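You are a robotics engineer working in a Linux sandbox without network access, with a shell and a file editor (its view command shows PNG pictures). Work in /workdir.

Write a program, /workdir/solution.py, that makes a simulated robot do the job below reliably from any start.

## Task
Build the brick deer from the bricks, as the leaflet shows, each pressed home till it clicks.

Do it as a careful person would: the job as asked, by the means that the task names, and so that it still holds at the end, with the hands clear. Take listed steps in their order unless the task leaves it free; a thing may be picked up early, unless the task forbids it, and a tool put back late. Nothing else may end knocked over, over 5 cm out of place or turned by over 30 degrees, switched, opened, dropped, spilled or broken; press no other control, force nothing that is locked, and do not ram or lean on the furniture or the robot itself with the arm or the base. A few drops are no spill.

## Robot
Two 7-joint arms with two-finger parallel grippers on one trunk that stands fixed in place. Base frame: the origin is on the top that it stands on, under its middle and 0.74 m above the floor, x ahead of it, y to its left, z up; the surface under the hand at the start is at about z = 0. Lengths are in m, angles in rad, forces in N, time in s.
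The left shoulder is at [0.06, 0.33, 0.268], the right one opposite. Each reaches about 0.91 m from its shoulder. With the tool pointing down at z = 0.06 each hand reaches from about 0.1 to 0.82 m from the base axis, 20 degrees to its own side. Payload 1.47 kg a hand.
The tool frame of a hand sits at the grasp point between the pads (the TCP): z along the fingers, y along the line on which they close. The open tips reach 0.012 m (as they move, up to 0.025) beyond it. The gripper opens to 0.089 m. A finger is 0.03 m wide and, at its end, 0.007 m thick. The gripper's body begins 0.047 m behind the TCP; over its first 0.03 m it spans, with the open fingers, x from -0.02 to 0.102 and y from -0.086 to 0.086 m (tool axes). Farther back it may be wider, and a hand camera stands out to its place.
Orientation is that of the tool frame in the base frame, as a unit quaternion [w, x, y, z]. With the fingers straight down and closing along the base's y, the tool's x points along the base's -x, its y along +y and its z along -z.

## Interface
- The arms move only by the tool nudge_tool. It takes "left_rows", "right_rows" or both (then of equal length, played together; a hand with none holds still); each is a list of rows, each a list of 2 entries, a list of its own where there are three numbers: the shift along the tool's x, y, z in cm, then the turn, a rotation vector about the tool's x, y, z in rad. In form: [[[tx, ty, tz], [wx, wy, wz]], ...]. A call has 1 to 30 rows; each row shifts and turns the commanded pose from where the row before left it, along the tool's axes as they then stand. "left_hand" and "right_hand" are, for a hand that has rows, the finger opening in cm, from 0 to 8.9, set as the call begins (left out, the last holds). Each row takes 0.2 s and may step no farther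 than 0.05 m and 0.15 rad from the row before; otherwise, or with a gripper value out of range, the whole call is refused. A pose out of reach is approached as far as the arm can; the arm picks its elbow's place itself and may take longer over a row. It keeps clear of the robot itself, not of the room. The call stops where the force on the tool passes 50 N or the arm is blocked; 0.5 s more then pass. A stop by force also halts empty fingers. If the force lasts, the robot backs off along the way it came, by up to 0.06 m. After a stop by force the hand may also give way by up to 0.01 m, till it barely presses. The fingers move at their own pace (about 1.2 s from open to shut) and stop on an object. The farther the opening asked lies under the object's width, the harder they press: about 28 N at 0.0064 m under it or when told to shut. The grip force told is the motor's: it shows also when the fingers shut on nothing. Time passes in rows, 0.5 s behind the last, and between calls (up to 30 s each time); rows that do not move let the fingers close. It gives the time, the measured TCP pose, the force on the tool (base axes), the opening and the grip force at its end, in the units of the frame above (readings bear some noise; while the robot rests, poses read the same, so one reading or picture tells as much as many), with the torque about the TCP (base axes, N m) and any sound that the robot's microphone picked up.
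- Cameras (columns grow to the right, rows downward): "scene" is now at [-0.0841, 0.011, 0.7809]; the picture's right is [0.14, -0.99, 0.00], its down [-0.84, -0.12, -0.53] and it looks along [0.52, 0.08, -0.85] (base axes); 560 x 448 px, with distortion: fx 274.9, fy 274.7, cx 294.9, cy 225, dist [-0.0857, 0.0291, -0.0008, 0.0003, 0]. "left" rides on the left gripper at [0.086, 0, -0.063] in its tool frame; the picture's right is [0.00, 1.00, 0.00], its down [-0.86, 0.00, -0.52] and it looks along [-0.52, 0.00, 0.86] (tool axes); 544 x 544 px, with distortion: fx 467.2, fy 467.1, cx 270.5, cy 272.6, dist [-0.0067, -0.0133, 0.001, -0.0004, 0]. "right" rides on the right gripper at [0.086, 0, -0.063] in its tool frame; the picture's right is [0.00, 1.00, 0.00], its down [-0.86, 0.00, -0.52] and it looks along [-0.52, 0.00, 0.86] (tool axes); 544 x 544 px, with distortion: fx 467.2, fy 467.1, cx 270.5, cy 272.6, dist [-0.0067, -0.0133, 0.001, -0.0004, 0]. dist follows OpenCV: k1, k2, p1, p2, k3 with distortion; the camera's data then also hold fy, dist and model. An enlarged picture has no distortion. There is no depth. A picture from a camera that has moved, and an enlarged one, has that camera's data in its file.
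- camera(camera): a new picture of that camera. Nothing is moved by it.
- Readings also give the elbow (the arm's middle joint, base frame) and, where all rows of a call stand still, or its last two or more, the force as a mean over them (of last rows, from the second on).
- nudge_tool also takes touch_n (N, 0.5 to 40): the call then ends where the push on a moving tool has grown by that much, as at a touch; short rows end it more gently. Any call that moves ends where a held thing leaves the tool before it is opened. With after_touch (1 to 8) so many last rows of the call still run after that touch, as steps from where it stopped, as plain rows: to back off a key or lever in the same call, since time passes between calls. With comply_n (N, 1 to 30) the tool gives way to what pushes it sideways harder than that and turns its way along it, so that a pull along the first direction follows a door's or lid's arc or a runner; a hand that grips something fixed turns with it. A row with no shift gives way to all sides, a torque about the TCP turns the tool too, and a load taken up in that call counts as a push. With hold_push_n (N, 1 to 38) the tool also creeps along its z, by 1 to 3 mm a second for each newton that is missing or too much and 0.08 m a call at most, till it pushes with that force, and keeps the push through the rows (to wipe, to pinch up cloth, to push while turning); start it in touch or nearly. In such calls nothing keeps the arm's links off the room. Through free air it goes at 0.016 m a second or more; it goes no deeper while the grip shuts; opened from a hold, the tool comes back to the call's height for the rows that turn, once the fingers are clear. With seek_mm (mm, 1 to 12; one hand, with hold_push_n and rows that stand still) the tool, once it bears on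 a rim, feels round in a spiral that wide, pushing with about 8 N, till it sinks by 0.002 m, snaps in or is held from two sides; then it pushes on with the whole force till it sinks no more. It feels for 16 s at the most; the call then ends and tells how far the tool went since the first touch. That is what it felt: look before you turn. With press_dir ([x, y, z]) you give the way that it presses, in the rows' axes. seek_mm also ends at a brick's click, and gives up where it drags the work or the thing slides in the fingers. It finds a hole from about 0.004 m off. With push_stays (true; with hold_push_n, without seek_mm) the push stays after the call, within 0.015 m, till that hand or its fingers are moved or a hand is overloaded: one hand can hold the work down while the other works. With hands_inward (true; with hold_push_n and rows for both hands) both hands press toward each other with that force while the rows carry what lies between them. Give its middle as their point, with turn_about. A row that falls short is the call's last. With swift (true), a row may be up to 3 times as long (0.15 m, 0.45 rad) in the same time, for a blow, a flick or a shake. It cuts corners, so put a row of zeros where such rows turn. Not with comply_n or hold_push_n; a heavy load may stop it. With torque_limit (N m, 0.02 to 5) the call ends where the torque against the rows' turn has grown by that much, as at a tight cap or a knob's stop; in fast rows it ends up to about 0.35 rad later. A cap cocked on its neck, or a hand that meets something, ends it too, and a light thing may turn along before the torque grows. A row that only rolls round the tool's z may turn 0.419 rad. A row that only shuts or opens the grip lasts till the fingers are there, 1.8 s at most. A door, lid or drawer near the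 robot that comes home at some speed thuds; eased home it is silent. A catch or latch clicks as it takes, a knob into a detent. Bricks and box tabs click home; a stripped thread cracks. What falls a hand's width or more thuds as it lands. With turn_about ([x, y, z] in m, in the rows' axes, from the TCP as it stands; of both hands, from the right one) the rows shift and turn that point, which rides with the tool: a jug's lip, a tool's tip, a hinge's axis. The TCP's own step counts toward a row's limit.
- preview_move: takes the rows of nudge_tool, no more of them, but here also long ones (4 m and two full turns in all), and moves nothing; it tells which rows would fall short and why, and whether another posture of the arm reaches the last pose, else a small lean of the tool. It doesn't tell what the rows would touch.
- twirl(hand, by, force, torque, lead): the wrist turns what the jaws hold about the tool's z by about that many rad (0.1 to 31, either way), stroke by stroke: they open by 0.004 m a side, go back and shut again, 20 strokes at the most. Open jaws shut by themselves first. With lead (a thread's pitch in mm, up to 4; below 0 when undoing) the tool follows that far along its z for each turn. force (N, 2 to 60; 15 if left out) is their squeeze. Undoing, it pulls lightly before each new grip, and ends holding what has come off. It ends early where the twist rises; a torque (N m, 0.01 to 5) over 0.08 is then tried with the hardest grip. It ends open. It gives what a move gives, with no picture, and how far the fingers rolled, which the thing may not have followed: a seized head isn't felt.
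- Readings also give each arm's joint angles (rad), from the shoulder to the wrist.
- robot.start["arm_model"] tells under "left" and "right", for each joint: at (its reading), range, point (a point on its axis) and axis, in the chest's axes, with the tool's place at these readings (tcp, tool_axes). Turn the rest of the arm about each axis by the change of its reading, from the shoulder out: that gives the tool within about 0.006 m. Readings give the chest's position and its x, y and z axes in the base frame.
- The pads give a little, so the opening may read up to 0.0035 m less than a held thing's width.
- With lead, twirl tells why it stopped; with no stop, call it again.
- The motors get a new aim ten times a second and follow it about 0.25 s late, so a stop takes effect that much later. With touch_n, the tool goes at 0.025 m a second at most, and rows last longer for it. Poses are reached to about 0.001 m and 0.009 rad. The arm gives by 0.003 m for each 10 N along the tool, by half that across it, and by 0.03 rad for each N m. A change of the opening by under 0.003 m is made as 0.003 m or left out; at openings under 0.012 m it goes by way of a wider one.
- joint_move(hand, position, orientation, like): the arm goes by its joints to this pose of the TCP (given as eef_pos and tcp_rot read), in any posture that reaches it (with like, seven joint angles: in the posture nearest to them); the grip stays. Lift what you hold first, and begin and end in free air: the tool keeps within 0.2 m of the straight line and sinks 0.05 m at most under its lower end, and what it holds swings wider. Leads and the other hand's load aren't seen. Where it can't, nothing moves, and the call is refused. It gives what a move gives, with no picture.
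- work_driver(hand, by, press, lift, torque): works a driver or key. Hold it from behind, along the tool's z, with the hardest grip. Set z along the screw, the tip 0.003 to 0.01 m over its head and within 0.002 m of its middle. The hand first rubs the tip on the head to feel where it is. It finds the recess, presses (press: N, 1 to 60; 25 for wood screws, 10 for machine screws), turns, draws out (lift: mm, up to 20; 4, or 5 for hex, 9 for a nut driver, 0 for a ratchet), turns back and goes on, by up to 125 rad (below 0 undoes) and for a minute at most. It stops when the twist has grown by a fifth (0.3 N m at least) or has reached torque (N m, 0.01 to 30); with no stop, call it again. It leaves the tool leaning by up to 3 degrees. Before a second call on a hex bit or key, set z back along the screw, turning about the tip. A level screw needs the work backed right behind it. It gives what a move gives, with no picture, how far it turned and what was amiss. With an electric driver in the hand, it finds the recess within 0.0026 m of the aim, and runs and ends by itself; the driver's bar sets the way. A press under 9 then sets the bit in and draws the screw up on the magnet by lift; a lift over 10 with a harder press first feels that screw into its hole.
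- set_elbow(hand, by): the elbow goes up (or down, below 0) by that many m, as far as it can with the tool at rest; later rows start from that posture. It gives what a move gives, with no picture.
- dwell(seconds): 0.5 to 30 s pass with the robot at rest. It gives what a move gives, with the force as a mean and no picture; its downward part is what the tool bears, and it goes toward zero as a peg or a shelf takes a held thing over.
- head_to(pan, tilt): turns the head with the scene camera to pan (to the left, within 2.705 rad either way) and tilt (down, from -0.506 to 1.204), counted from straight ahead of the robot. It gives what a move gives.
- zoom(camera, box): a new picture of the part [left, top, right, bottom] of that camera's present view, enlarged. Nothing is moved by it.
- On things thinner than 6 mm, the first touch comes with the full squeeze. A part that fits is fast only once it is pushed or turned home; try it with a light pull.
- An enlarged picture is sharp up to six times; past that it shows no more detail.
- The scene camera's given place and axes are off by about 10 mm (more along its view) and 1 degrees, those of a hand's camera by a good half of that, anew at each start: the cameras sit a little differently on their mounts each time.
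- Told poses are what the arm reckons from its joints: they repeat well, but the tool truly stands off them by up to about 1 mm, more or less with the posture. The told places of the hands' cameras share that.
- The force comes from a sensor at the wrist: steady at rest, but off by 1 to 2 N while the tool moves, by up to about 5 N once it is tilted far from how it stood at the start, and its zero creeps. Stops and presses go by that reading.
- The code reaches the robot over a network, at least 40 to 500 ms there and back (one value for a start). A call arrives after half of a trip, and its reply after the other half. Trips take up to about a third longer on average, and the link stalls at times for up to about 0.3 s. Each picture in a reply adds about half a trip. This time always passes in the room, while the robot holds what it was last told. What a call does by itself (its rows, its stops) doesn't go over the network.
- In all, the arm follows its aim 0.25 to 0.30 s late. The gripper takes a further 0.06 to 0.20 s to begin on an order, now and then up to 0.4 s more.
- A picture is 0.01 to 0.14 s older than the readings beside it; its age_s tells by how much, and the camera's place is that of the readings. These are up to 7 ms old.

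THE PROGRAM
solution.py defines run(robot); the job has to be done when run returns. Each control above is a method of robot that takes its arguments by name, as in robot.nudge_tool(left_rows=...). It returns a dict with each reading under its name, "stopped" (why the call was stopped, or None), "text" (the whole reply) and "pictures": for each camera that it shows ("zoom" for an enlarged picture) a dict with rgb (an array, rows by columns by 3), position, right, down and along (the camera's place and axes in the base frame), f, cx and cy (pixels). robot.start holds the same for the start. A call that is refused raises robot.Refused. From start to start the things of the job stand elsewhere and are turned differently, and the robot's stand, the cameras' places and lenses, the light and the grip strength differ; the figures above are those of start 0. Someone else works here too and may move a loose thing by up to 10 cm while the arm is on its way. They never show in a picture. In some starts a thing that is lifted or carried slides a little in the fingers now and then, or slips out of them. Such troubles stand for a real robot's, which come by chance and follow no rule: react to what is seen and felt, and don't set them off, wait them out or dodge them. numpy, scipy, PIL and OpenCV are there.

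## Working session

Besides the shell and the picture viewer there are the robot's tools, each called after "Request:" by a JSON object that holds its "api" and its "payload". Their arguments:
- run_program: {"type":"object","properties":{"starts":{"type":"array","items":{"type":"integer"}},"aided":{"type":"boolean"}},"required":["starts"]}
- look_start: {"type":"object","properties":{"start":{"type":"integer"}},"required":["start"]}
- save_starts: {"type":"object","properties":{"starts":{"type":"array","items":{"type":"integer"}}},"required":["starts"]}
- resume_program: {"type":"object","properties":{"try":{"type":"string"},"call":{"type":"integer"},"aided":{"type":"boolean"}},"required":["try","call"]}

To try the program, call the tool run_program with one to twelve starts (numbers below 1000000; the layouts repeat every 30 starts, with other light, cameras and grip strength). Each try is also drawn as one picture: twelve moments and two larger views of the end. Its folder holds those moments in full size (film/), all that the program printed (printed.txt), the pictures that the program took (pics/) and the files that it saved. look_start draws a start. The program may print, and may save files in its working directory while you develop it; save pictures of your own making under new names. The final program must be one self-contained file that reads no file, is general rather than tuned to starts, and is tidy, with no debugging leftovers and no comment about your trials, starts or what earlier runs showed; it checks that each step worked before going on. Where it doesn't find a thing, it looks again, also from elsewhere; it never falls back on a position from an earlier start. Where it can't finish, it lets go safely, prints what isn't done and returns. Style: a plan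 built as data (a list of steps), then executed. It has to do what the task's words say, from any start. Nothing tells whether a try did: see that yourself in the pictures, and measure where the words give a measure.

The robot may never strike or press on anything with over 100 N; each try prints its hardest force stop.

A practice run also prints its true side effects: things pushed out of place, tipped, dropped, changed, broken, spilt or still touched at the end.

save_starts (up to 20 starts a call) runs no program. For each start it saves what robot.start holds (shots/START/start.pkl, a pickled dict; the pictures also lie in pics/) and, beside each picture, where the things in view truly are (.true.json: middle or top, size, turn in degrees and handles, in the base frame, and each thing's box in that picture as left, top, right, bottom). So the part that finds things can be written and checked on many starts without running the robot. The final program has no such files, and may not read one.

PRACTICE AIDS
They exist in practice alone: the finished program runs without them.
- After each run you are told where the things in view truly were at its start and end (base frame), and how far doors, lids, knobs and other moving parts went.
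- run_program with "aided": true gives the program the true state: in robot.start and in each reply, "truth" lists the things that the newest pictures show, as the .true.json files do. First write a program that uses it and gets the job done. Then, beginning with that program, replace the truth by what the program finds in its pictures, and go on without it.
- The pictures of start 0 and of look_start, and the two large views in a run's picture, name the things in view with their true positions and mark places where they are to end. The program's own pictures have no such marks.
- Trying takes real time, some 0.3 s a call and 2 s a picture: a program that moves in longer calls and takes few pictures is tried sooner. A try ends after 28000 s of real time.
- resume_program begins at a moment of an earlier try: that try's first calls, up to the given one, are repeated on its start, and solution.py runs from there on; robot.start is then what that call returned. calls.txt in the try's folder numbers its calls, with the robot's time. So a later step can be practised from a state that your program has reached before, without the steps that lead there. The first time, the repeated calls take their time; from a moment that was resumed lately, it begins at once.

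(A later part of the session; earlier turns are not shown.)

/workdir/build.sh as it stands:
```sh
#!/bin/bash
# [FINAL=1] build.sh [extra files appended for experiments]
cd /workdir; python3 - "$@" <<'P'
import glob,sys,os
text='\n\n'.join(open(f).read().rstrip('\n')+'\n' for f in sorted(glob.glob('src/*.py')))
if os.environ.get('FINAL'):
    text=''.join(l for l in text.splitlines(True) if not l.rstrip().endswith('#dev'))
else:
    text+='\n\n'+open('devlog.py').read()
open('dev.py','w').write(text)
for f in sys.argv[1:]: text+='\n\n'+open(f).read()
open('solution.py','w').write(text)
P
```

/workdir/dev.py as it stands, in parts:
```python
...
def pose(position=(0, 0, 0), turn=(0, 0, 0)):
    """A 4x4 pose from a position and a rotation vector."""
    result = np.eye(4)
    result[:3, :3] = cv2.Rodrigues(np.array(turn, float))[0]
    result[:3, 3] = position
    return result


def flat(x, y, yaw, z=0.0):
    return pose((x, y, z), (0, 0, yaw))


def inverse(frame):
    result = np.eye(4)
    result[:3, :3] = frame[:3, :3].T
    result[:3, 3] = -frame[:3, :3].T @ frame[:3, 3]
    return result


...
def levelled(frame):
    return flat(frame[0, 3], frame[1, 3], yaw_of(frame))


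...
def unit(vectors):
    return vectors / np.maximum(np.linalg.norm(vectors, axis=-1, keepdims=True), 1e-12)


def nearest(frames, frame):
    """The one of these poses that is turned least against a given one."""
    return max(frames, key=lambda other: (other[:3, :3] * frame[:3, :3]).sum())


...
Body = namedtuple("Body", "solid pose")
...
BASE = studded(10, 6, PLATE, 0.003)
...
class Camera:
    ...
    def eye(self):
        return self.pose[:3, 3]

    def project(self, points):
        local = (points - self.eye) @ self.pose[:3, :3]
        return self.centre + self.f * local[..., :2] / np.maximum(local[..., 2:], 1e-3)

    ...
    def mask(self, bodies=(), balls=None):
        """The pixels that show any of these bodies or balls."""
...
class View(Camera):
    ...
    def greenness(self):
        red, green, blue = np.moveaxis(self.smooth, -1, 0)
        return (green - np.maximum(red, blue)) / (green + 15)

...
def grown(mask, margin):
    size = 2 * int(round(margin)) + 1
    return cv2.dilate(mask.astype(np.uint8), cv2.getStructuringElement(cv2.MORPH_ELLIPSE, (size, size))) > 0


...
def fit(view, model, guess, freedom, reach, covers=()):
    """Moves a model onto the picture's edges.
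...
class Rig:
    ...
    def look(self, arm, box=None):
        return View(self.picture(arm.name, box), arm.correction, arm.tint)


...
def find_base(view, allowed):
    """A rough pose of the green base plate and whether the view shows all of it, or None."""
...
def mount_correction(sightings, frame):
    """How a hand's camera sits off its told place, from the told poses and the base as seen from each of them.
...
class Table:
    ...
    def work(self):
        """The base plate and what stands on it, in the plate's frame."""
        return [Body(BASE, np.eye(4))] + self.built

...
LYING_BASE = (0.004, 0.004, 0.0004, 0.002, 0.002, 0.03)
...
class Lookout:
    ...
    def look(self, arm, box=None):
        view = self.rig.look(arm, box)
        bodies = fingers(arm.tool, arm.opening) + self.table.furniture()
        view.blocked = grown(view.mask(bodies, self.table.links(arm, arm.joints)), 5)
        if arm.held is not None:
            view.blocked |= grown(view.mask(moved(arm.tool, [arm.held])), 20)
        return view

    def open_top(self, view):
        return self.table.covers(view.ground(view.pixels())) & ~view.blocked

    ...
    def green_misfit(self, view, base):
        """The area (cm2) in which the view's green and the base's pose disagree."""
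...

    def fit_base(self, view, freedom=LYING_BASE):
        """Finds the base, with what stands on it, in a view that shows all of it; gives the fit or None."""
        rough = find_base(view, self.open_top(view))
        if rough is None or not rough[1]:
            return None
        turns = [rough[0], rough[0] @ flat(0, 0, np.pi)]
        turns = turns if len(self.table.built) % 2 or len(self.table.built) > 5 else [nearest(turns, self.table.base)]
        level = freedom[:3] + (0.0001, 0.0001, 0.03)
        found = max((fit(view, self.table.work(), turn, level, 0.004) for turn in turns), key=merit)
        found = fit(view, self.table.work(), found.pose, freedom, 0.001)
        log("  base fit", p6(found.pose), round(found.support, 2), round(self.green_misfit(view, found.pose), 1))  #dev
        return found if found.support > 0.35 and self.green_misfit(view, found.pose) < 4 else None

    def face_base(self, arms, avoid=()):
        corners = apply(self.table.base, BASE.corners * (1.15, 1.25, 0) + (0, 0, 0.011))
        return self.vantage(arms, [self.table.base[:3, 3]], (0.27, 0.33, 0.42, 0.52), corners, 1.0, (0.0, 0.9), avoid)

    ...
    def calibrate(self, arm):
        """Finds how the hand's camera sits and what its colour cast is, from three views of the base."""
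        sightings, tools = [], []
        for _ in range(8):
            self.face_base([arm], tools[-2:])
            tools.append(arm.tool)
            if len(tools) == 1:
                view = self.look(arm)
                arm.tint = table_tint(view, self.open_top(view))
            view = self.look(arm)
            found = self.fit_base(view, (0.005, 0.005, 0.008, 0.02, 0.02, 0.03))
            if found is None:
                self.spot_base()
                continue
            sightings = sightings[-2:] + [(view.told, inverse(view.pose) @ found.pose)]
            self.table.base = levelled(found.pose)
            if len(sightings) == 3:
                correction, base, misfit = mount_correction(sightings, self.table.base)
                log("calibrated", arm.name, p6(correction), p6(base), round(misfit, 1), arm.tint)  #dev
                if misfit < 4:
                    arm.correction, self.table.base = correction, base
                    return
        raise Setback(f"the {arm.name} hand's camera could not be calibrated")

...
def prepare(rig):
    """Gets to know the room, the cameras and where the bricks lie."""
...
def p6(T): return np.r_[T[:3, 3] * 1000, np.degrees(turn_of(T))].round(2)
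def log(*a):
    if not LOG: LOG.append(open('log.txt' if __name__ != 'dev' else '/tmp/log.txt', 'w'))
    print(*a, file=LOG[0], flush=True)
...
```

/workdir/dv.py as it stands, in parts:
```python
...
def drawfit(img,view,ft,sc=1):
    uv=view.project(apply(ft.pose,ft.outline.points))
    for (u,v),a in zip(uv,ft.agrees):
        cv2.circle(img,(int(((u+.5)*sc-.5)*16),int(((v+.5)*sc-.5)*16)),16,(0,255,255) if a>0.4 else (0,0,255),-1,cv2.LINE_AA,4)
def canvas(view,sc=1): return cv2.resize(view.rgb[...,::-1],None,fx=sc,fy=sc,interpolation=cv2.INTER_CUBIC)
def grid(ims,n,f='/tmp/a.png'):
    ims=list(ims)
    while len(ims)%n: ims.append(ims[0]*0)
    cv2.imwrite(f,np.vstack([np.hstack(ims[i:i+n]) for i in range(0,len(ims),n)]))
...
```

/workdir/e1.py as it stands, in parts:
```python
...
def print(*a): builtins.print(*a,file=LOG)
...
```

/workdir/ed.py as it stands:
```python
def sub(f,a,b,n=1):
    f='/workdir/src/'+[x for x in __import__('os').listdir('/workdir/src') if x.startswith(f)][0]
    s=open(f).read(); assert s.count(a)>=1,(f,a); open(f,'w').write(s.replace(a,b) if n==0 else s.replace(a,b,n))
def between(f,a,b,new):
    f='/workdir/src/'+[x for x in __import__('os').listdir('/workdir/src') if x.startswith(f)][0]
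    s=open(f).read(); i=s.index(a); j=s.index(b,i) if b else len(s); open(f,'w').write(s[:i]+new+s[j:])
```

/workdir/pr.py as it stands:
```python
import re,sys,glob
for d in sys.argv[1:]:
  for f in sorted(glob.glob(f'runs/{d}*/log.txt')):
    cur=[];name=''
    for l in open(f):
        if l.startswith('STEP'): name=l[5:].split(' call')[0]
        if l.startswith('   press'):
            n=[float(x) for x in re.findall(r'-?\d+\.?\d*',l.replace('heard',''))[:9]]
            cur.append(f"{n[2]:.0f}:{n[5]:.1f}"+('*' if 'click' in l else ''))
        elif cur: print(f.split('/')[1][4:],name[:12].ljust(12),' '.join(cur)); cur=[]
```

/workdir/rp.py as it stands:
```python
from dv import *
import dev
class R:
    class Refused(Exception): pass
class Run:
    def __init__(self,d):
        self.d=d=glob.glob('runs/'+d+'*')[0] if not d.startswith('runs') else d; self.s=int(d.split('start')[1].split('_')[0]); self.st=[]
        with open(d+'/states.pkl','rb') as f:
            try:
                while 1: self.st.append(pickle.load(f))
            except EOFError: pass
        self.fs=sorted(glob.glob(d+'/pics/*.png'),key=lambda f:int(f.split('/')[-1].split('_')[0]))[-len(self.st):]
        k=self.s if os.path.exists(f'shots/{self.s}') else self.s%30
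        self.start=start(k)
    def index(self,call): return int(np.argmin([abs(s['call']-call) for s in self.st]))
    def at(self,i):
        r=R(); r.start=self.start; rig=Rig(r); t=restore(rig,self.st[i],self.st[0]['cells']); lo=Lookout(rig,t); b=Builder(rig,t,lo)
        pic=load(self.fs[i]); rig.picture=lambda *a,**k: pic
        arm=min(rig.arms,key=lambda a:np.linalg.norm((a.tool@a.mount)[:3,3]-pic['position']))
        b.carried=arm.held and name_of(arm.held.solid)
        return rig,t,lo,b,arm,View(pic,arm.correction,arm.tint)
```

Request:
{"api": "run_program", "payload": {"starts": [22,25,1,8,10,11,17,29]}}

```text
start 22: the program ran to its end; ended at 396 s after 251 calls; force stops 0; side effects: none; picture: runs/022_start22/film.png
truly, at the start (base frame, m): green base plate middle [0.355, 0.142, 0.005], turned 141.0 degrees; black two-by-two brick middle [0.365, 0.303, 0.012], turned -22.0 degrees; black two-by-two brick middle [0.483, 0.63, 0.012], turned 156.0 degrees; brown two-by-two brick middle [0.193, -0.138, 0.012], turned 61.0 degrees; brown two-by-two brick middle [0.381, 0.441, 0.012], turned 2.0 degrees; brown two-by-six brick middle [0.048, 0.122, 0.012], turned -41.0 degrees; white two-by-two sloped brick middle [0.677, 0.266, 0.012], turned 21.0 degrees; white two-by-two brick middle [0.65, 0.338, 0.012], turned 69.0 degrees; brown two-by-two brick middle [0.505, 0.205, 0.012], turned -141.0 degrees; brown two-by-three brick middle [0.481, 0.487, 0.012], turned 6.0 degrees; brown two-by-four building plate middle [0.193, 0.2, 0.005], turned 116.0 degrees; beige one-by-two brick middle [0.585, 0.518, 0.012], turned -41.0 degrees; beige one-by-two brick middle [0.25, 0.359, 0.012], turned 15.0 degrees; beige one-by-four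 building plate middle [0.195, 0.004, 0.005], turned -82.0 degrees; beige one-by-four building plate middle [0.442, 0.384, 0.005], turned 80.0 degrees; leaflet middle [0.517, -0.033, 0.133], turned -136.0 degrees
truly, at the end (base frame, m): green base plate middle [0.35, 0.143, 0.005], turned 140.0 degrees; black two-by-two brick middle [0.375, 0.122, 0.018], turned -40.0 degrees; black two-by-two brick middle [0.326, 0.163, 0.018], turned 50.0 degrees; brown two-by-two brick middle [0.193, -0.138, 0.012], turned 61.0 degrees; brown two-by-two brick middle [0.326, 0.163, 0.037], turned -40.0 degrees; brown two-by-six brick middle [0.35, 0.143, 0.057], turned 140.0 degrees; white two-by-two sloped brick middle [0.447, 0.102, 0.006], turned 21.0 degrees; white two-by-two brick middle [0.65, 0.338, 0.012], turned 69.0 degrees; brown two-by-two brick middle [0.375, 0.122, 0.037], turned -40.0 degrees; brown two-by-three brick middle [0.481, 0.487, 0.012], turned 6.0 degrees; brown two-by-four building plate middle [0.193, 0.2, 0.005], turned 116.0 degrees; beige one-by-two brick middle [0.585, 0.518, 0.012], turned -41.0 degrees; beige one-by-two brick middle [0.25, 0.359, 0.012], turned 15.0 degrees; beige one-by-four building plate middle [0.195, 0.004, 0.005], turned -82.0 degrees; beige one-by-four building plate middle [0.442, 0.384, 0.005], turned 80.0 degrees
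hind hoof: the black 2x2 is not where it was
tail: the left arm was stopped: stopped (left hand): the held thing left the tool; the commanded pose is now the measured one
tail: no hand can reach the white slope
tail: no hand can reach the white slope
tail: no hand can reach the white slope
tail: no hand can reach the white slope
tail: no hand can reach the white slope
tail: no hand can reach the white slope
tail: no hand can reach the white slope
tail: no hand can reach the white slope
tail: no hand can reach the white slope
tail: no hand can reach the white slope
tail: no hand can reach the white slope
Not done: tail, chest, neck, head, brow, right antler's stem, left antler's stem, right antler's top, left antler's top

start 25: the program ran to its end; ended at 59 s after 34 calls; force stops 0; side effects: none; picture: runs/022_start25/film.png
truly, at the start (base frame, m): green base plate middle [0.245, -0.048, 0.005], turned -87.0 degrees; black two-by-two brick middle [0.314, -0.203, 0.012], turned -99.0 degrees; black two-by-two brick middle [0.455, 0.302, 0.012], turned -166.0 degrees; brown two-by-two brick middle [0.415, -0.155, 0.012], turned -82.0 degrees; brown two-by-two brick middle [0.286, 0.314, 0.012], turned -147.0 degrees; brown two-by-six brick middle [0.379, -0.371, 0.012], turned 116.0 degrees; white two-by-two sloped brick middle [0.35, 0.042, 0.012], turned -95.0 degrees; white two-by-two brick middle [0.249, 0.257, 0.012], turned 164.0 degrees; brown two-by-two brick middle [0.304, 0.101, 0.012], turned 85.0 degrees; brown two-by-three brick middle [0.455, 0.077, 0.012], turned -47.0 degrees; brown two-by-four building plate middle [0.34, -0.066, 0.005], turned -65.0 degrees; beige one-by-two brick middle [0.409, -0.008, 0.012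], turned 107.0 degrees; beige one-by-two brick middle [0.233, 0.066, 0.012], turned -157.0 degrees; beige one-by-four building plate middle [0.134, -0.078, 0.005], turned 43.0 degrees; beige one-by-four building plate middle [0.475, 0.391, 0.005], turned 10.0 degrees; leaflet middle [0.663, 0.024, 0.133], turned -90.0 degrees
truly, at the end (base frame, m): green base plate middle [0.245, -0.048, 0.005], turned -87.0 degrees; black two-by-two brick middle [0.314, -0.203, 0.012], turned -99.0 degrees; black two-by-two brick middle [0.455, 0.302, 0.012], turned -166.0 degrees; brown two-by-two brick middle [0.415, -0.155, 0.012], turned -82.0 degrees; brown two-by-two brick middle [0.286, 0.314, 0.012], turned -147.0 degrees; brown two-by-six brick middle [0.379, -0.371, 0.012], turned 116.0 degrees; white two-by-two sloped brick middle [0.35, 0.042, 0.012], turned -95.0 degrees; white two-by-two brick middle [0.249, 0.257, 0.012], turned 164.0 degrees; brown two-by-two brick middle [0.304, 0.101, 0.012], turned 85.0 degrees; brown two-by-three brick middle [0.455, 0.077, 0.012], turned -47.0 degrees; brown two-by-four building plate middle [0.34, -0.066, 0.005], turned -65.0 degrees; beige one-by-two brick middle [0.409, -0.008, 0.012], turned 107.0 degrees; beige one-by-two brick middle [0.233, 0.066, 0.012], turned -157.0 degrees; beige one-by-four building plate middle [0.134, -0.078, 0.005], turned 43.0 degrees; beige one-by-four building plate middle [0.475, 0.391, 0.005], turned 10.0 degrees; leaflet middle [0.663, 0.024, 0.133], turned -90.0 degrees
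Stopped: the right hand's camera could not be calibrated
Not done: hind hoof, front hoof, hind leg, front leg, body, tail, chest, neck, head, brow, right antler's stem, left antler's stem, right antler's top, left antler's top

start 1: the program ran to its end; ended at 94 s after 53 calls; force stops 0; side effects: none; picture: runs/022_start1/film.png
truly, at the start (base frame, m): green base plate middle [0.673, 0.157, 0.005], turned -64.0 degrees; black two-by-two brick middle [0.33, 0.251, 0.012], turned 72.0 degrees; black two-by-two brick middle [0.797, 0.154, 0.012], turned 112.0 degrees; brown two-by-two brick middle [0.514, -0.085, 0.012], turned 27.0 degrees; brown two-by-two brick middle [0.843, -0.051, 0.012], turned 58.0 degrees; brown two-by-six brick middle [0.358, -0.061, 0.012], turned -166.0 degrees; white two-by-two sloped brick middle [0.454, -0.045, 0.012], turned -179.0 degrees; white two-by-two brick middle [0.586, -0.07, 0.012], turned 119.0 degrees; brown two-by-two brick middle [0.75, 0.014, 0.012], turned 67.0 degrees; brown two-by-three brick middle [0.653, -0.184, 0.012], turned 148.0 degrees; brown two-by-four building plate middle [0.221, -0.019, 0.005], turned -43.0 degrees; beige one-by-two brick middle [0.642, -0.067, 0.012], turned -94.0 degrees; beige one-by-two brick middle [0.612, 0.03, 0.012], turned 15.0 degrees; beige one-by-four building plate middle [0.379, 0.032, 0.005], turned -68.0 degrees; beige one-by-four building plate middle [0.715, -0.075, 0.005], turned 66.0 degrees; leaflet middle [0.63, -0.348, 0.133], turned 176.0 degrees
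truly, at the end (base frame, m): green base plate middle [0.673, 0.157, 0.005], turned -64.0 degrees; black two-by-two brick middle [0.33, 0.251, 0.012], turned 72.0 degrees; black two-by-two brick middle [0.797, 0.154, 0.012], turned 112.0 degrees; brown two-by-two brick middle [0.514, -0.085, 0.012], turned 27.0 degrees; brown two-by-two brick middle [0.843, -0.051, 0.012], turned 58.0 degrees; brown two-by-six brick middle [0.358, -0.061, 0.012], turned -166.0 degrees; white two-by-two sloped brick middle [0.454, -0.045, 0.012], turned -179.0 degrees; white two-by-two brick middle [0.586, -0.07, 0.012], turned 119.0 degrees; brown two-by-two brick middle [0.75, 0.014, 0.012], turned 67.0 degrees; brown two-by-three brick middle [0.653, -0.184, 0.012], turned 148.0 degrees; brown two-by-four building plate middle [0.221, -0.019, 0.005], turned -43.0 degrees; beige one-by-two brick middle [0.642, -0.067, 0.012], turned -94.0 degrees; beige one-by-two brick middle [0.612, 0.03, 0.012], turned 15.0 degrees; beige one-by-four building plate middle [0.379, 0.032, 0.005], turned -68.0 degrees; beige one-by-four building plate middle [0.715, -0.075, 0.005], turned 66.0 degrees
Stopped: the left hand's camera could not be calibrated
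Not done: hind hoof, front hoof, hind leg, front leg, body, tail, chest, neck, head, brow, right antler's stem, left antler's stem, right antler's top, left antler's top

start 8: the program ran to its end; ended at 61 s after 35 calls; force stops 0; side effects: none; picture: runs/022_start8/film.png
truly, at the start (base frame, m): green base plate middle [0.283, 0.035, 0.005], turned -88.0 degrees; black two-by-two brick middle [0.162, 0.038, 0.012], turned -156.0 degrees; brown two-by-two brick middle [0.271, -0.157, 0.012], turned -74.0 degrees; brown two-by-two brick middle [0.184, 0.297, 0.012], turned 139.0 degrees; brown two-by-six brick middle [0.443, 0.057, 0.012], turned -83.0 degrees; white two-by-two sloped brick middle [0.544, 0.311, 0.012], turned -127.0 degrees; white two-by-two brick middle [0.381, 0.125, 0.012], turned -127.0 degrees; brown two-by-two brick middle [0.244, 0.321, 0.012], turned 37.0 degrees; brown two-by-three brick middle [0.387, 0.35, 0.012], turned -43.0 degrees; brown two-by-four building plate middle [0.359, -0.283, 0.005], turned 90.0 degrees; beige one-by-two brick middle [0.439, 0.147, 0.012], turned -141.0 degrees; beige one-by-two brick middle [0.124, -0.17, 0.012], turned 72.0 degrees; beige one-by-four building plate middle [0.182, -0.177, 0.005], turned -77.0 degrees; beige one-by-four building plate middle [0.172, 0.097, 0.005], turned 28.0 degrees; leaflet middle [0.626, 0.049, 0.133], turned -79.0 degrees; plastic cup middle [0.67, 0.53, 0.048], turned -90.0 degrees
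truly, at the end (base frame, m): green base plate middle [0.283, 0.035, 0.005], turned -88.0 degrees; black two-by-two brick middle [0.162, 0.038, 0.012], turned -156.0 degrees; brown two-by-two brick middle [0.271, -0.157, 0.012], turned -74.0 degrees; brown two-by-two brick middle [0.184, 0.297, 0.012], turned 139.0 degrees; brown two-by-six brick middle [0.443, 0.057, 0.012], turned -83.0 degrees; white two-by-two sloped brick middle [0.544, 0.311, 0.012], turned -127.0 degrees; white two-by-two brick middle [0.381, 0.125, 0.012], turned -127.0 degrees; brown two-by-two brick middle [0.244, 0.321, 0.012], turned 37.0 degrees; brown two-by-three brick middle [0.387, 0.35, 0.012], turned -43.0 degrees; brown two-by-four building plate middle [0.359, -0.283, 0.005], turned 90.0 degrees; beige one-by-two brick middle [0.439, 0.147, 0.012], turned -141.0 degrees; beige one-by-two brick middle [0.124, -0.17, 0.012], turned 72.0 degrees; beige one-by-four building plate middle [0.182, -0.177, 0.005], turned -77.0 degrees; beige one-by-four building plate middle [0.172, 0.097, 0.005], turned 28.0 degrees; leaflet middle [0.626, 0.049, 0.133], turned -79.0 degrees
Stopped: the right hand's camera could not be calibrated
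Not done: hind hoof, front hoof, hind leg, front leg, body, tail, chest, neck, head, brow, right antler's stem, left antler's stem, right antler's top, left antler's top

start 10: the program ran to its end; ended at 104 s after 68 calls; force stops 0; side effects: none; picture: runs/022_start10/film.png
truly, at the start (base frame, m): green base plate middle [0.403, -0.14, 0.005], turned -168.0 degrees; black two-by-two brick middle [0.577, 0.044, 0.012], turned 169.0 degrees; black two-by-two brick middle [0.244, 0.009, 0.012], turned 120.0 degrees; brown two-by-two brick middle [0.712, -0.013, 0.012], turned 60.0 degrees; brown two-by-two brick middle [0.479, 0.066, 0.012], turned -175.0 degrees; brown two-by-six brick middle [0.644, 0.041, 0.012], turned -75.0 degrees; white two-by-two sloped brick middle [0.305, 0.012, 0.012], turned -14.0 degrees; white two-by-two brick middle [0.087, 0.021, 0.012], turned -65.0 degrees; brown two-by-two brick middle [0.395, -0.017, 0.012], turned -50.0 degrees; brown two-by-three brick middle [0.192, 0.152, 0.012], turned 126.0 degrees; brown two-by-four building plate middle [0.796, -0.139, 0.005], turned 110.0 degrees; beige one-by-two brick middle [0.306, 0.1, 0.012], turned -65.0 degrees; beige one-by-two brick middle [0.627, -0.162, 0.012], turned -8.0 degrees; beige one-by-four building plate middle [0.473, -0.033, 0.005], turned -178.0 degrees; beige one-by-four building plate middle [0.098, 0.181, 0.005], turned -110.0 degrees; leaflet middle [0.377, 0.353, 0.133], turned -3.0 degrees
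truly, at the end (base frame, m): green base plate middle [0.403, -0.14, 0.005], turned -168.0 degrees; black two-by-two brick middle [0.577, 0.044, 0.012], turned 169.0 degrees; black two-by-two brick middle [0.244, 0.009, 0.012], turned 120.0 degrees; brown two-by-two brick middle [0.712, -0.013, 0.012], turned 60.0 degrees; brown two-by-two brick middle [0.479, 0.066, 0.012], turned -175.0 degrees; brown two-by-six brick middle [0.644, 0.041, 0.012], turned -75.0 degrees; white two-by-two sloped brick middle [0.305, 0.012, 0.012], turned -14.0 degrees; white two-by-two brick middle [0.087, 0.021, 0.012], turned -65.0 degrees; brown two-by-two brick middle [0.395, -0.017, 0.012], turned -50.0 degrees; brown two-by-three brick middle [0.192, 0.152, 0.012], turned 126.0 degrees; brown two-by-four building plate middle [0.796, -0.139, 0.005], turned 110.0 degrees; beige one-by-two brick middle [0.306, 0.1, 0.012], turned -65.0 degrees; beige one-by-two brick middle [0.627, -0.162, 0.012], turned -8.0 degrees; beige one-by-four building plate middle [0.473, -0.033, 0.005], turned -178.0 degrees; beige one-by-four building plate middle [0.098, 0.181, 0.005], turned -110.0 degrees; leaflet middle [0.377, 0.353, 0.133], turned -3.0 degrees
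Stopped: the base plate is not where it was
Not done: hind hoof, front hoof, hind leg, front leg, body, tail, chest, neck, head, brow, right antler's stem, left antler's stem, right antler's top, left antler's top

start 11: the program ran to its end; ended at 70 s after 40 calls; force stops 0; side effects: none; picture: runs/022_start11/film.png
truly, at the start (base frame, m): green base plate middle [0.371, -0.14, 0.005], turned 16.0 degrees; black two-by-two brick middle [0.464, 0.037, 0.012], turned -75.0 degrees; black two-by-two brick middle [0.765, -0.002, 0.012], turned 41.0 degrees; brown two-by-two brick middle [0.215, -0.078, 0.012], turned 143.0 degrees; brown two-by-two brick middle [0.586, 0.139, 0.012], turned 39.0 degrees; brown two-by-six brick middle [0.63, -0.033, 0.012], turned -96.0 degrees; white two-by-two sloped brick middle [0.754, -0.19, 0.012], turned -152.0 degrees; white two-by-two brick middle [0.579, 0.207, 0.012], turned -121.0 degrees; brown two-by-two brick middle [0.789, 0.099, 0.012], turned -157.0 degrees; brown two-by-three brick middle [0.782, -0.077, 0.012], turned -6.0 degrees; brown two-by-four building plate middle [0.366, 0.074, 0.005], turned -70.0 degrees; beige one-by-two brick middle [0.64, 0.243, 0.012], turned -96.0 degrees; beige one-by-two brick middle [0.201, 0.108, 0.012], turned 31.0 degrees; beige one-by-four building plate middle [0.394, -0.022, 0.005], turned 69.0 degrees; beige one-by-four building plate middle [0.525, 0.196, 0.005], turned 98.0 degrees; leaflet middle [0.484, -0.35, 0.133], turned 180.0 degrees
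truly, at the end (base frame, m): green base plate middle [0.371, -0.14, 0.005], turned 16.0 degrees; black two-by-two brick middle [0.464, 0.037, 0.012], turned -75.0 degrees; black two-by-two brick middle [0.765, -0.002, 0.012], turned 41.0 degrees; brown two-by-two brick middle [0.215, -0.078, 0.012], turned 143.0 degrees; brown two-by-two brick middle [0.586, 0.139, 0.012], turned 39.0 degrees; brown two-by-six brick middle [0.63, -0.033, 0.012], turned -96.0 degrees; white two-by-two sloped brick middle [0.754, -0.19, 0.012], turned -152.0 degrees; white two-by-two brick middle [0.579, 0.207, 0.012], turned -121.0 degrees; brown two-by-two brick middle [0.789, 0.099, 0.012], turned -157.0 degrees; brown two-by-three brick middle [0.782, -0.077, 0.012], turned -6.0 degrees; brown two-by-four building plate middle [0.366, 0.074, 0.005], turned -70.0 degrees; beige one-by-two brick middle [0.64, 0.243, 0.012], turned -96.0 degrees; beige one-by-two brick middle [0.201, 0.108, 0.012], turned 31.0 degrees; beige one-by-four building plate middle [0.394, -0.022, 0.005], turned 69.0 degrees; beige one-by-four building plate middle [0.525, 0.196, 0.005], turned 98.0 degrees; leaflet middle [0.484, -0.35, 0.133], turned 180.0 degrees
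Stopped: the base plate is not where it was
Not done: hind hoof, front hoof, hind leg, front leg, body, tail, chest, neck, head, brow, right antler's stem, left antler's stem, right antler's top, left antler's top

start 17: the program ran to its end; ended at 107 s after 59 calls; force stops 0; side effects: none; picture: runs/022_start17/film.png
truly, at the start (base frame, m): green base plate middle [0.398, -0.082, 0.005], turned -83.0 degrees; black two-by-two brick middle [0.607, 0.086, 0.012], turned 25.0 degrees; black two-by-two brick middle [0.249, -0.033, 0.012], turned 17.0 degrees; brown two-by-two brick middle [0.423, 0.176, 0.012], turned -89.0 degrees; brown two-by-two brick middle [0.22, 0.128, 0.012], turned -63.0 degrees; brown two-by-six brick middle [0.684, 0.213, 0.012], turned -4.0 degrees; white two-by-two sloped brick middle [0.109, -0.184, 0.012], turned 155.0 degrees; white two-by-two brick middle [0.246, -0.13, 0.012], turned -46.0 degrees; brown two-by-two brick middle [0.163, 0.115, 0.012], turned 170.0 degrees; brown two-by-three brick middle [0.024, 0.15, 0.012], turned -143.0 degrees; brown two-by-four building plate middle [0.738, -0.07, 0.005], turned -29.0 degrees; beige one-by-two brick middle [0.297, 0.105, 0.012], turned -99.0 degrees; beige one-by-two brick middle [0.547, -0.122, 0.012], turned -45.0 degrees; beige one-by-four building plate middle [0.651, -0.094, 0.005], turned 123.0 degrees; beige one-by-four building plate middle [0.094, -0.017, 0.005], turned -87.0 degrees; leaflet middle [0.376, 0.34, 0.133], turned -7.0 degrees
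truly, at the end (base frame, m): green base plate middle [0.398, -0.082, 0.005], turned -83.0 degrees; black two-by-two brick middle [0.607, 0.086, 0.012], turned 25.0 degrees; black two-by-two brick middle [0.249, -0.033, 0.012], turned 17.0 degrees; brown two-by-two brick middle [0.423, 0.176, 0.012], turned -89.0 degrees; brown two-by-two brick middle [0.22, 0.128, 0.012], turned -63.0 degrees; brown two-by-six brick middle [0.684, 0.213, 0.012], turned -4.0 degrees; white two-by-two sloped brick middle [0.109, -0.184, 0.012], turned 155.0 degrees; white two-by-two brick middle [0.246, -0.13, 0.012], turned -46.0 degrees; brown two-by-two brick middle [0.163, 0.115, 0.012], turned 170.0 degrees; brown two-by-three brick middle [0.024, 0.15, 0.012], turned -143.0 degrees; brown two-by-four building plate middle [0.738, -0.07, 0.005], turned -29.0 degrees; beige one-by-two brick middle [0.297, 0.105, 0.012], turned -99.0 degrees; beige one-by-two brick middle [0.547, -0.122, 0.012], turned -45.0 degrees; beige one-by-four building plate middle [0.651, -0.094, 0.005], turned 123.0 degrees; beige one-by-four building plate middle [0.094, -0.017, 0.005], turned -87.0 degrees; leaflet middle [0.376, 0.34, 0.133], turned -7.0 degrees
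Stopped: the base plate is not where it was
Not done: hind hoof, front hoof, hind leg, front leg, body, tail, chest, neck, head, brow, right antler's stem, left antler's stem, right antler's top, left antler's top

start 29: the program ran to its end; ended at 1176 s after 792 calls; force stops 0; side effects: none; picture: runs/022_start29/film.png
truly, at the start (base frame, m): green base plate middle [0.535, -0.137, 0.005], turned 86.0 degrees; black two-by-two brick middle [0.204, -0.055, 0.012], turned 20.0 degrees; black two-by-two brick middle [0.534, 0.025, 0.012], turned -13.0 degrees; brown two-by-two brick middle [0.355, -0.137, 0.012], turned -9.0 degrees; brown two-by-two brick middle [0.652, 0.193, 0.012], turned 72.0 degrees; brown two-by-six brick middle [0.392, 0.017, 0.012], turned -10.0 degrees; white two-by-two sloped brick middle [0.675, 0.04, 0.012], turned 74.0 degrees; white two-by-two brick middle [0.731, -0.075, 0.012], turned 117.0 degrees; brown two-by-two brick middle [0.823, 0.092, 0.012], turned 56.0 degrees; brown two-by-three brick middle [0.535, 0.122, 0.012], turned 98.0 degrees; brown two-by-four building plate middle [0.423, -0.14, 0.005], turned 129.0 degrees; beige one-by-two brick middle [0.685, -0.189, 0.012], turned -103.0 degrees; beige one-by-two brick middle [0.655, -0.044, 0.012], turned 94.0 degrees; beige one-by-four building plate middle [0.659, -0.132, 0.005], turned -18.0 degrees; beige one-by-four building plate middle [0.866, -0.093, 0.005], turned 119.0 degrees; leaflet middle [0.585, -0.359, 0.133], turned 179.0 degrees
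truly, at the end (base frame, m): green base plate middle [0.523, -0.14, 0.005], turned 85.0 degrees; black two-by-two brick middle [0.525, -0.109, 0.018], turned 175.0 degrees; black two-by-two brick middle [0.52, -0.172, 0.018], turned -5.0 degrees; brown two-by-two brick middle [0.52, -0.172, 0.037], turned -5.0 degrees; brown two-by-two brick middle [0.525, -0.109, 0.037], turned 85.0 degrees; brown two-by-six brick middle [0.523, -0.14, 0.057], turned -95.0 degrees; white two-by-two sloped brick middle [0.52, -0.172, 0.076], turned 85.0 degrees; white two-by-two brick middle [0.525, -0.109, 0.076], turned -95.0 degrees; brown two-by-two brick middle [0.525, -0.109, 0.095], turned 85.0 degrees; brown two-by-three brick middle [0.525, -0.101, 0.114], turned 85.0 degrees; brown two-by-four building plate middle [0.525, -0.109, 0.127], turned 176.0 degrees; beige one-by-two brick middle [0.548, -0.11, 0.14], turned -95.0 degrees; beige one-by-two brick middle [0.501, -0.107, 0.14], turned 86.0 degrees; beige one-by-four building plate middle [0.548, -0.11, 0.153], turned -95.0 degrees; beige one-by-four building plate middle [0.497, -0.106, 0.154], turned 86.0 degrees
front hoof: the way down is not clear
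front leg: the work is not where it was
front leg: the work is not where it was
head: the brown 2x3 is not where it was
The deer is built.
```

```bash
cd /workdir
for s in 25 1 8; do echo == $s; cut -c1-150 runs/022_start$s/log.txt | grep -v travel; done; for s in 10 11 17; do echo == $s; grep -v travel runs/022_start$s/log.txt | cut -c1-150 | tail -7; done
```

```text
== 25
leaflet [694.71  31.52   0.     0.     0.     0.74] 1.4151365159817542
  base fit [242.88 -44.19   2.11   0.17   0.22  92.93] 0.67 0.0
  base fit [244.93 -53.11   2.93  -0.14  -0.19  93.02] 0.61 0.0
  base fit [247.18 -44.89   2.9    0.57   0.14  92.99] 0.66 0.0
calibrated left [-4.13 -2.47  2.71 -0.3  -0.07  0.25] [244.49 -48.58   0.     0.     0.    92.74] 1.1 [1.0177 0.9912 0.9912]
  base fit [249.73 -44.76  -3.2    0.19   0.21  92.63] 0.84 0.0
  base fit [245.62 -54.16  -0.11   1.09   0.84  92.61] 0.53 0.0
  base fit [244.9  -44.55  -2.    -0.37   0.25  92.39] 0.54 0.0
calibrated right [-5.86  0.76 -2.21  0.28  0.21  0.09] [246.95 -48.94   0.     0.     0.    92.52] 5.5 [1.0405 0.9884 0.9711]
  base fit [249.69 -44.87  -3.36   0.19   0.27  92.63] 0.84 0.0
calibrated right [-5.93  0.73 -2.27  0.28  0.23  0.04] [246.94 -48.98   0.     0.     0.    92.56] 5.5 [1.0405 0.9884 0.9711]
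  base fit [245.69 -54.18  -0.15   0.9    0.88  92.69] 0.53 0.0
calibrated right [-5.79  0.63 -2.28  0.25  0.19 -0.04] [246.99 -49.     0.     0.     0.    92.65] 5.2 [1.0405 0.9884 0.9711]
  base fit [244.12 -44.52  -0.53   1.02   0.28  92.77] 0.53 0.0
calibrated right [-4.78  0.48 -1.74  0.23 -0.07 -0.76] [246.66 -48.91   0.     0.     0.    93.35] 5.1 [1.0405 0.9884 0.9711]
  base fit [249.84 -44.63  -3.42   0.17   0.28  92.64] 0.83 0.0
calibrated right [-4.9   0.53 -1.76  0.23 -0.06 -0.77] [246.71 -48.85   0.     0.     0.    93.37] 5.1 [1.0405 0.9884 0.9711]
  base fit [245.58 -54.11  -0.3    0.98   0.95  92.67] 0.53 0.0
calibrated right [-4.89  0.66 -1.82  0.26 -0.06 -0.76] [246.67 -48.82   0.     0.     0.    93.36] 5.4 [1.0405 0.9884 0.9711]
== 1
leaflet [ 605.41 -352.21    0.     -0.     -0.    -94.29] 1.5356573309477748
  base fit [673.09 157.78  -3.54  -0.32   0.02 115.12] 0.33 0.0
  base fit [666.22 156.18  -2.97   0.63  -1.65 115.5 ] 0.32 0.0
  base fit [676.01 149.76  -1.34  -0.9    0.14 115.89] 0.31 0.0
  base fit [673.7  157.65  -3.87   0.17  -0.45 115.57] 0.33 0.0
  base fit [669.05 154.99  -1.93  -0.6   -0.2  115.77] 0.3 0.0
  base fit [676.03 149.78  -1.32  -0.7    0.12 115.89] 0.31 0.0
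  base fit [672.9  157.56  -2.93  -0.15   0.19 115.16] 0.33 0.0
  base fit [669.37 154.83  -1.9   -0.8   -0.21 115.69] 0.3 0.0
== 8
leaflet [636.89  35.54   0.     0.     0.     9.68] 1.1668247630246256
  base fit [284.06  25.75   5.69   0.51  -0.17  92.36] 0.84 0.0
  base fit [290.76  41.15  -1.11  -0.     0.36  92.64] 0.73 0.0
  base fit [274.92  40.47   1.37   0.45   0.56  92.22] 0.57 0.0
calibrated left [ 7.67  7.37  1.93  0.14 -0.1  -0.39] [282.99  34.53   0.     0.     0.    92.77] 4.0 [1.0465 0.9867 0.9668]
  base fit [281.94  24.69  -0.83   0.39  -0.    92.65] 0.72 0.0
calibrated left [ 6.29  6.95  1.83  0.09  0.15 -0.91] [282.59  34.47   0.     0.     0.    93.34] 3.9 [1.0465 0.9867 0.9668]
  base fit [286.65  26.33   4.71  -0.36   0.51  93.01] 0.78 0.0
  base fit [280.14  37.87   2.4   -0.05  -0.9   92.58] 0.45 0.0
  base fit [288.45  32.47   5.38   0.84  -0.95  92.92] 0.56 0.0
calibrated right [ 2.52 -3.87  3.39  0.19  0.24 -0.58] [283.85  33.55   0.     0.     0.    93.4 ] 5.5 [1.024  1.006  0.9701]
  base fit [286.81  26.22   4.94  -0.38   0.53  93.03] 0.77 0.0
calibrated right [ 2.43 -3.92  3.48  0.19  0.26 -0.6 ] [283.88  33.51   0.     0.     0.    93.43] 5.5 [1.024  1.006  0.9701]
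  base fit [280.36  38.19   2.52  -0.12  -0.93  92.54] 0.44 0.0
calibrated right [ 2.58 -4.    3.57  0.17  0.26 -0.6 ] [283.95  33.67   0.     0.     0.    93.42] 5.6 [1.024  1.006  0.9701]
  base fit [286.84  35.64   6.1    0.12   1.61  92.73] 0.5 0.0
calibrated right [ 2.42 -6.81  3.98 -0.42  0.23 -0.8 ] [283.58  33.69   0.     0.     0.    93.53] 5.1 [1.024  1.006  0.9701]
  base fit [282.79  30.94   4.1   -0.82   1.    92.41] 0.5 0.0
calibrated right [ 2.63 -5.3   2.54 -0.29  0.16 -0.06] [283.19  34.39   0.     0.     0.    92.7 ] 7.5 [1.024  1.006  0.9701]
  base fit [279.21  35.39   4.1   -0.65   1.58  92.95] 0.49 0.0
calibrated right [ 3.68 -2.26  3.13  0.39 -0.08 -0.39] [283.39  34.25   0.     0.     0.    92.99] 7.7 [1.024  1.006  0.9701]
== 10
  survey right 3 4 known 13 green 0.0
  survey left 1 2 known 13 green 0.1
  survey left 1 2 known 13 green 0.0
  survey right 3 3 known 13 green 1.2
  survey right 3 3 known 13 green 0.0
  survey right 3 1 known 13 green 0.5
  green misfit 5.407408023055172
== 11
calibrated right [-3.78  0.25 -3.85 -0.19 -0.57 -0.63] [ 372.69 -138.      0.      0.      0.     15.72] 1.2 [1.0596 0.9957 0.9447]
leaflet [ 481.14 -355.19    0.      0.      0.    -88.46] 0.42049859506813037
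  survey left 6 3 known 6 green 0.0
  survey left 5 4 known 11 green 1.4
  survey left 4 6 known 13 green 0.0
  survey right 2 3 known 13 green 0.0
  green misfit 6.02835245652117
== 17
  survey right 6 3 known 9 green 0.0
  survey right 4 1 known 11 green 0.0
  survey left 3 2 known 13 green 0.0
  survey right 6 2 known 13 green 0.0
  survey left 1 4 known 13 green 0.0
  survey left 0 6 known 13 green 0.0
  green misfit 4.107465457696008
```

```bash
cd /workdir && cat > t10.py <<'E'
from rp import *
ims=[]
for d,ids in (('022_start1',(0,1)),('022_start25',(3,4)),('022_start8',(4,5))):
    r=Run(d+'/' if False else 'runs/'+d)
    hand=[i for i,f in enumerate(r.fs) if 'scene' not in f]
    for k in ids:
        i=hand[k]; rig,t,lo,b,a,v=r.at(i); v=lo.look(a)
        rough=find_base(v,lo.open_top(v))
        f=fit(v,t.work(),rough[0],(0.005,0.005,0.008,1e-4,1e-4,.03),.004); f=fit(v,t.work(),f.pose,(0.005,0.005,0.008,.02,.02,.03),.001)
        print(d,r.fs[i][-14:],a.name,round(f.support,2),'noise',round(v.noise,2),'dist',np.linalg.norm(v.eye-f.pose[:3,3]).round(2))
        im=canvas(v,2); c=(v.project(f.pose[:3,3])*2).astype(int); raw=im.copy(); drawfit(im,v,f,2)
        cut=lambda x: cv2.getRectSubPix(x,(440,400),(float(c[0]),float(c[1])))
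        ims.append(np.vstack([cut(raw)[:200],cut(im)[200:]]))
grid(ims,3)
E
python3 t10.py
```

```text
022_start1 s/008_left.png left 0.31 noise 0.93 dist 0.29
022_start1 s/010_left.png left 0.33 noise 0.94 dist 0.29
022_start25 s/015_left.png left 0.66 noise 1.77 dist 0.27
022_start25 /021_right.png right 0.83 noise 0.8 dist 0.27
022_start8 s/017_left.png left 0.72 noise 1.21 dist 0.27
022_start8 /022_right.png right 0.78 noise 1.68 dist 0.26
```

View /tmp/a.png

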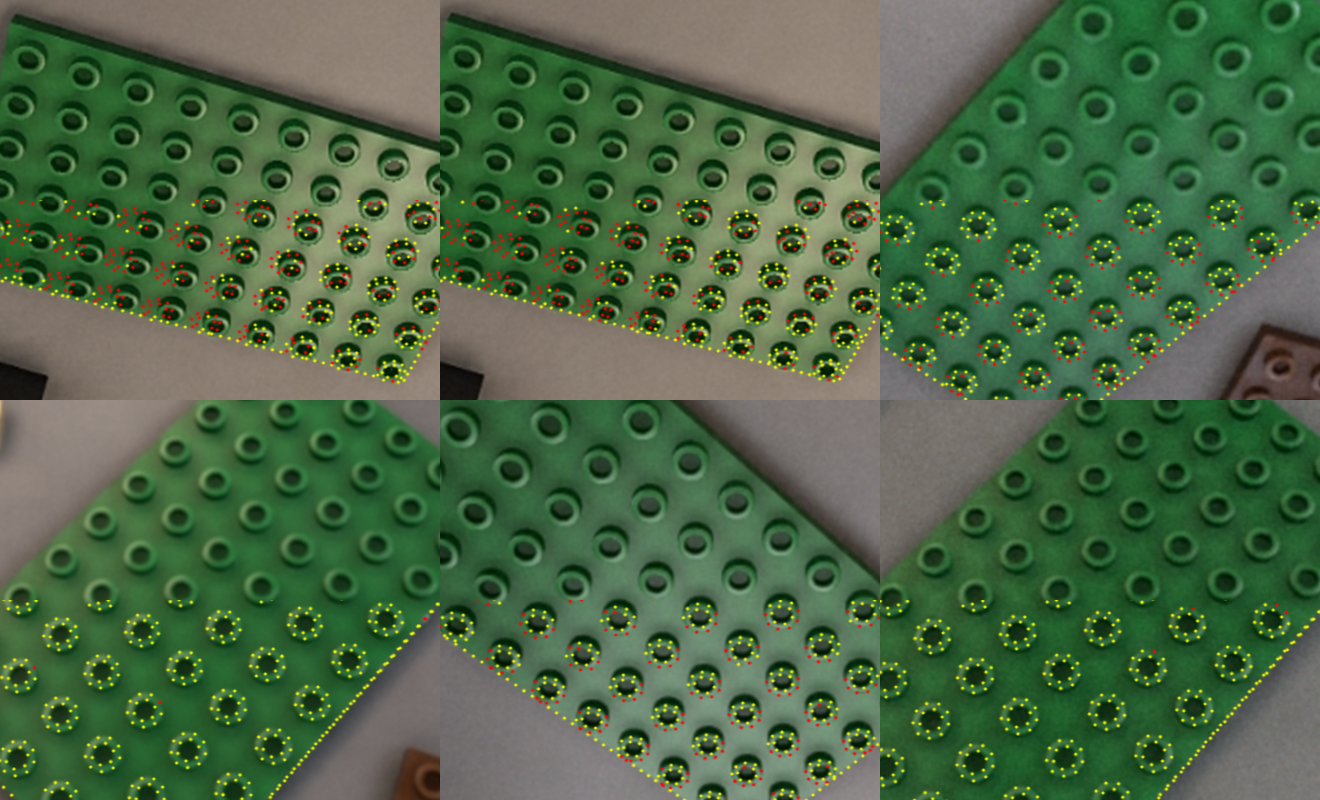

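```bash
cd /workdir && python3 - <<'E'
from ed import *
between('65',"    def fit_base(self","    def face_base",'''    def fit_base(self, view, freedom=LYING_BASE, depths=(0.0,)):
        """Finds the base, with what stands on it, in a view that shows all of it; gives the fit or None.

        depths: how much farther than the camera's place suggests the base may seem to be.
        """
        table = self.table
        rough = find_base(view, self.open_top(view))
        if rough is None or not rough[1]:
            return None
        turns = [rough[0], rough[0] @ flat(0, 0, np.pi)]
        turns = turns if len(table.built) % 2 or len(table.built) > 5 else [nearest(turns, table.base)]
        guesses = [pose(depth * unit(turn[:3, 3] - view.eye)) @ turn for turn in turns for depth in depths]
        level = freedom[:3] + (0.0001, 0.0001, 0.03)
        found = max((fit(view, table.work(), guess, level, 0.005) for guess in guesses), key=merit)
        for _ in range(2):
            found = fit(view, table.work(), found.pose, freedom, 0.001)
        log("  base fit", p6(found.pose), round(found.support, 2), round(self.green_misfit(view, found.pose), 1))  #dev
        return found if found.support > 0.35 and self.green_misfit(view, found.pose) < 4 else None

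''')
sub('65',"(0.005, 0.005, 0.008, 0.02, 0.02, 0.03))","(0.005, 0.005, 0.008, 0.02, 0.02, 0.03), np.linspace(-0.024, 0.024, 9))")
E
./build.sh; cat > t10.py <<'E'
from rp import *
import dev
dev.log=lambda *a:None
for d in sorted(glob.glob('runs/022*')):
    r=Run(d); S={'left':[],'right':[]}
    for i,f in enumerate(r.fs[:22]):
        if 'scene' in f or 'zoom' in f: continue
        rig,t,lo,b,a,v=r.at(i)
        if np.abs(a.correction-np.eye(4)).max()>0 or np.all(a.tint==1) or len(S[a.name])>=3: continue
        v=lo.look(a); t0=time.time()
        f=lo.fit_base(v,(0.005, 0.005, 0.008, 0.02, 0.02, 0.03), np.linspace(-0.024, 0.024, 9))
        if f is None: print(d,i,'none',find_base(v,lo.open_top(v))[1]); continue
        S[a.name].append((v.told,inverse(v.pose)@f.pose,f.support,f.pose))
        if len(S[a.name])==3:
            c,base,m=mount_correction([s[:2] for s in S[a.name]],levelled(f.pose))
            print(d[9:],a.name,[round(s[2],2) for s in S[a.name]],p6(c),p6(base)[[0,1,5]],round(m,1),round(time.time()-t0,1))
E
python3 t10.py
```

```text
start1 left [0.76, 0.87, 0.79] [  1.57  -5.06 -19.02  -0.41  -0.78  -0.51] [674.33 157.1  116.07] 2.4 0.3
start10 left [0.84, 0.86, 0.77] [-6.3   8.83  5.52  0.63  0.11  0.37] [ 402.8  -140.53   12.39] 1.1 0.4
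start10 right [0.86, 0.84, 0.7] [ 5.03 -4.63  1.13  0.15  0.57 -0.04] [ 403.59 -141.47   12.26] 0.7 0.3
start11 left [0.82, 0.86, 0.81] [ 0.52 -5.38  9.96  0.99 -0.54  0.14] [ 371.81 -139.89   16.03] 1.2 0.4
start11 right [0.74, 0.78, 0.7] [-3.67  0.21 -3.84 -0.2  -0.6  -0.66] [ 372.69 -138.     15.74] 1.2 0.3
start17 left [0.61, 0.68, 0.58] [-1.4   6.5  -6.03 -0.32 -0.15 -0.33] [397.53 -81.08  96.44] 1.7 0.3
start17 right [0.84, 0.85, 0.83] [-2.81  0.83  5.23  0.01  0.19 -0.35] [397.68 -82.36  96.57] 0.9 0.3
start22 left [0.77, 0.78, 0.67] [ 2.3  -2.3   5.5  -0.02  0.03 -0.09] [355.29 141.63 140.83] 0.8 0.3
start22 right [0.74, 0.85, 0.8] [ 7.7  -1.75  2.29  0.33 -0.17 -0.34] [356.68 141.59 140.48] 1.0 0.3
start25 left [0.67, 0.61, 0.66] [-4.11 -2.56  2.72 -0.32 -0.07  0.27] [244.49 -48.58  92.73] 1.1 0.3
start25 right [0.84, 0.57, 0.7] [-5.82 -1.7  -4.03 -0.03  0.1  -0.32] [245.52 -48.69  92.86] 3.8 0.3
start29 left [0.81, 0.72, 0.8] [-4.93 -2.98  6.4  -0.14 -0.1   0.64] [ 535.03 -136.77   85.83] 1.1 0.3
start29 right [0.72, 0.79, 0.82] [ 2.85 -2.84 -0.45  0.09  0.35  0.11] [ 535.7  -136.03   86.01] 1.5 0.3
start8 left [0.84, 0.73, 0.88] [ 8.63  8.12  3.24  0.2  -0.37  0.15] [282.91  34.52  92.33] 1.1 0.3
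start8 right [0.78, 0.62, 0.56] [ 0.66 -4.55  7.48  0.24  0.62  0.31] [283.54  34.28  92.51] 1.3 0.3
```

```bash
cd /workdir && cat > t11.py <<'E'
from rp import *
import dev
dev.log=lambda *a:None
ims=[]
for d,name,ks in (('022_start25','right',(1,2)),('022_start8','right',(2,))):
    r=Run('runs/'+d); n=0
    for i,f in enumerate(r.fs[:22]):
        if 'scene' in f or 'zoom' in f: continue
        rig,t,lo,b,a,v=r.at(i)
        if a.name!=name or np.all(a.tint==1): continue
        if n in ks:
            v=lo.look(a); f=lo.fit_base(v,(0.005, 0.005, 0.008, 0.02, 0.02, 0.03), np.linspace(-0.024, 0.024, 9)); print(p6(f.pose),f.support,v.noise)
            im=canvas(v,2); c=(v.project(f.pose[:3,3])*2).astype(int); drawfit(im,v,f,2)
            ims.append(cv2.getRectSubPix(im,(544,544),(float(c[0]),float(c[1]))))
        n+=1
for d in ('022_start10','022_start11','022_start17'):
    r=Run('runs/'+d); rig,t,lo,b,a,v=r.at(len(r.st)-1); v=lo.look(a); base=t.base
    scale = v.scale(base[:3, 3]); plate = v.mask([Body(BASE, base)]); judged = lo.open_top(v)
    green = cv2.morphologyEx(np.uint8(v.greenness() > 0.07), cv2.MORPH_OPEN, np.ones((3, 3))) > 0
    margin = 0.005 * scale
    im=canvas(v); im[~judged]//=2
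    im[(green & ~grown(plate, margin))&judged]=(0,0,255); im[(~grown(~plate, margin) & ~grown(green, margin))&judged]=(255,0,255); ims.append(im)
grid(ims,3)
E
python3 t11.py
```

```text
[241.32 -54.01  -4.51   0.19   0.78  92.59] 0.5686082175035861 0.7726765871047974
[244.6  -42.71  -1.58  -0.21   0.58  92.42] 0.6972916020654206 0.7497298717498779
[287.27  32.07  10.32  -0.71   0.03  92.45] 0.5622598816657317 1.7072113752365112
```

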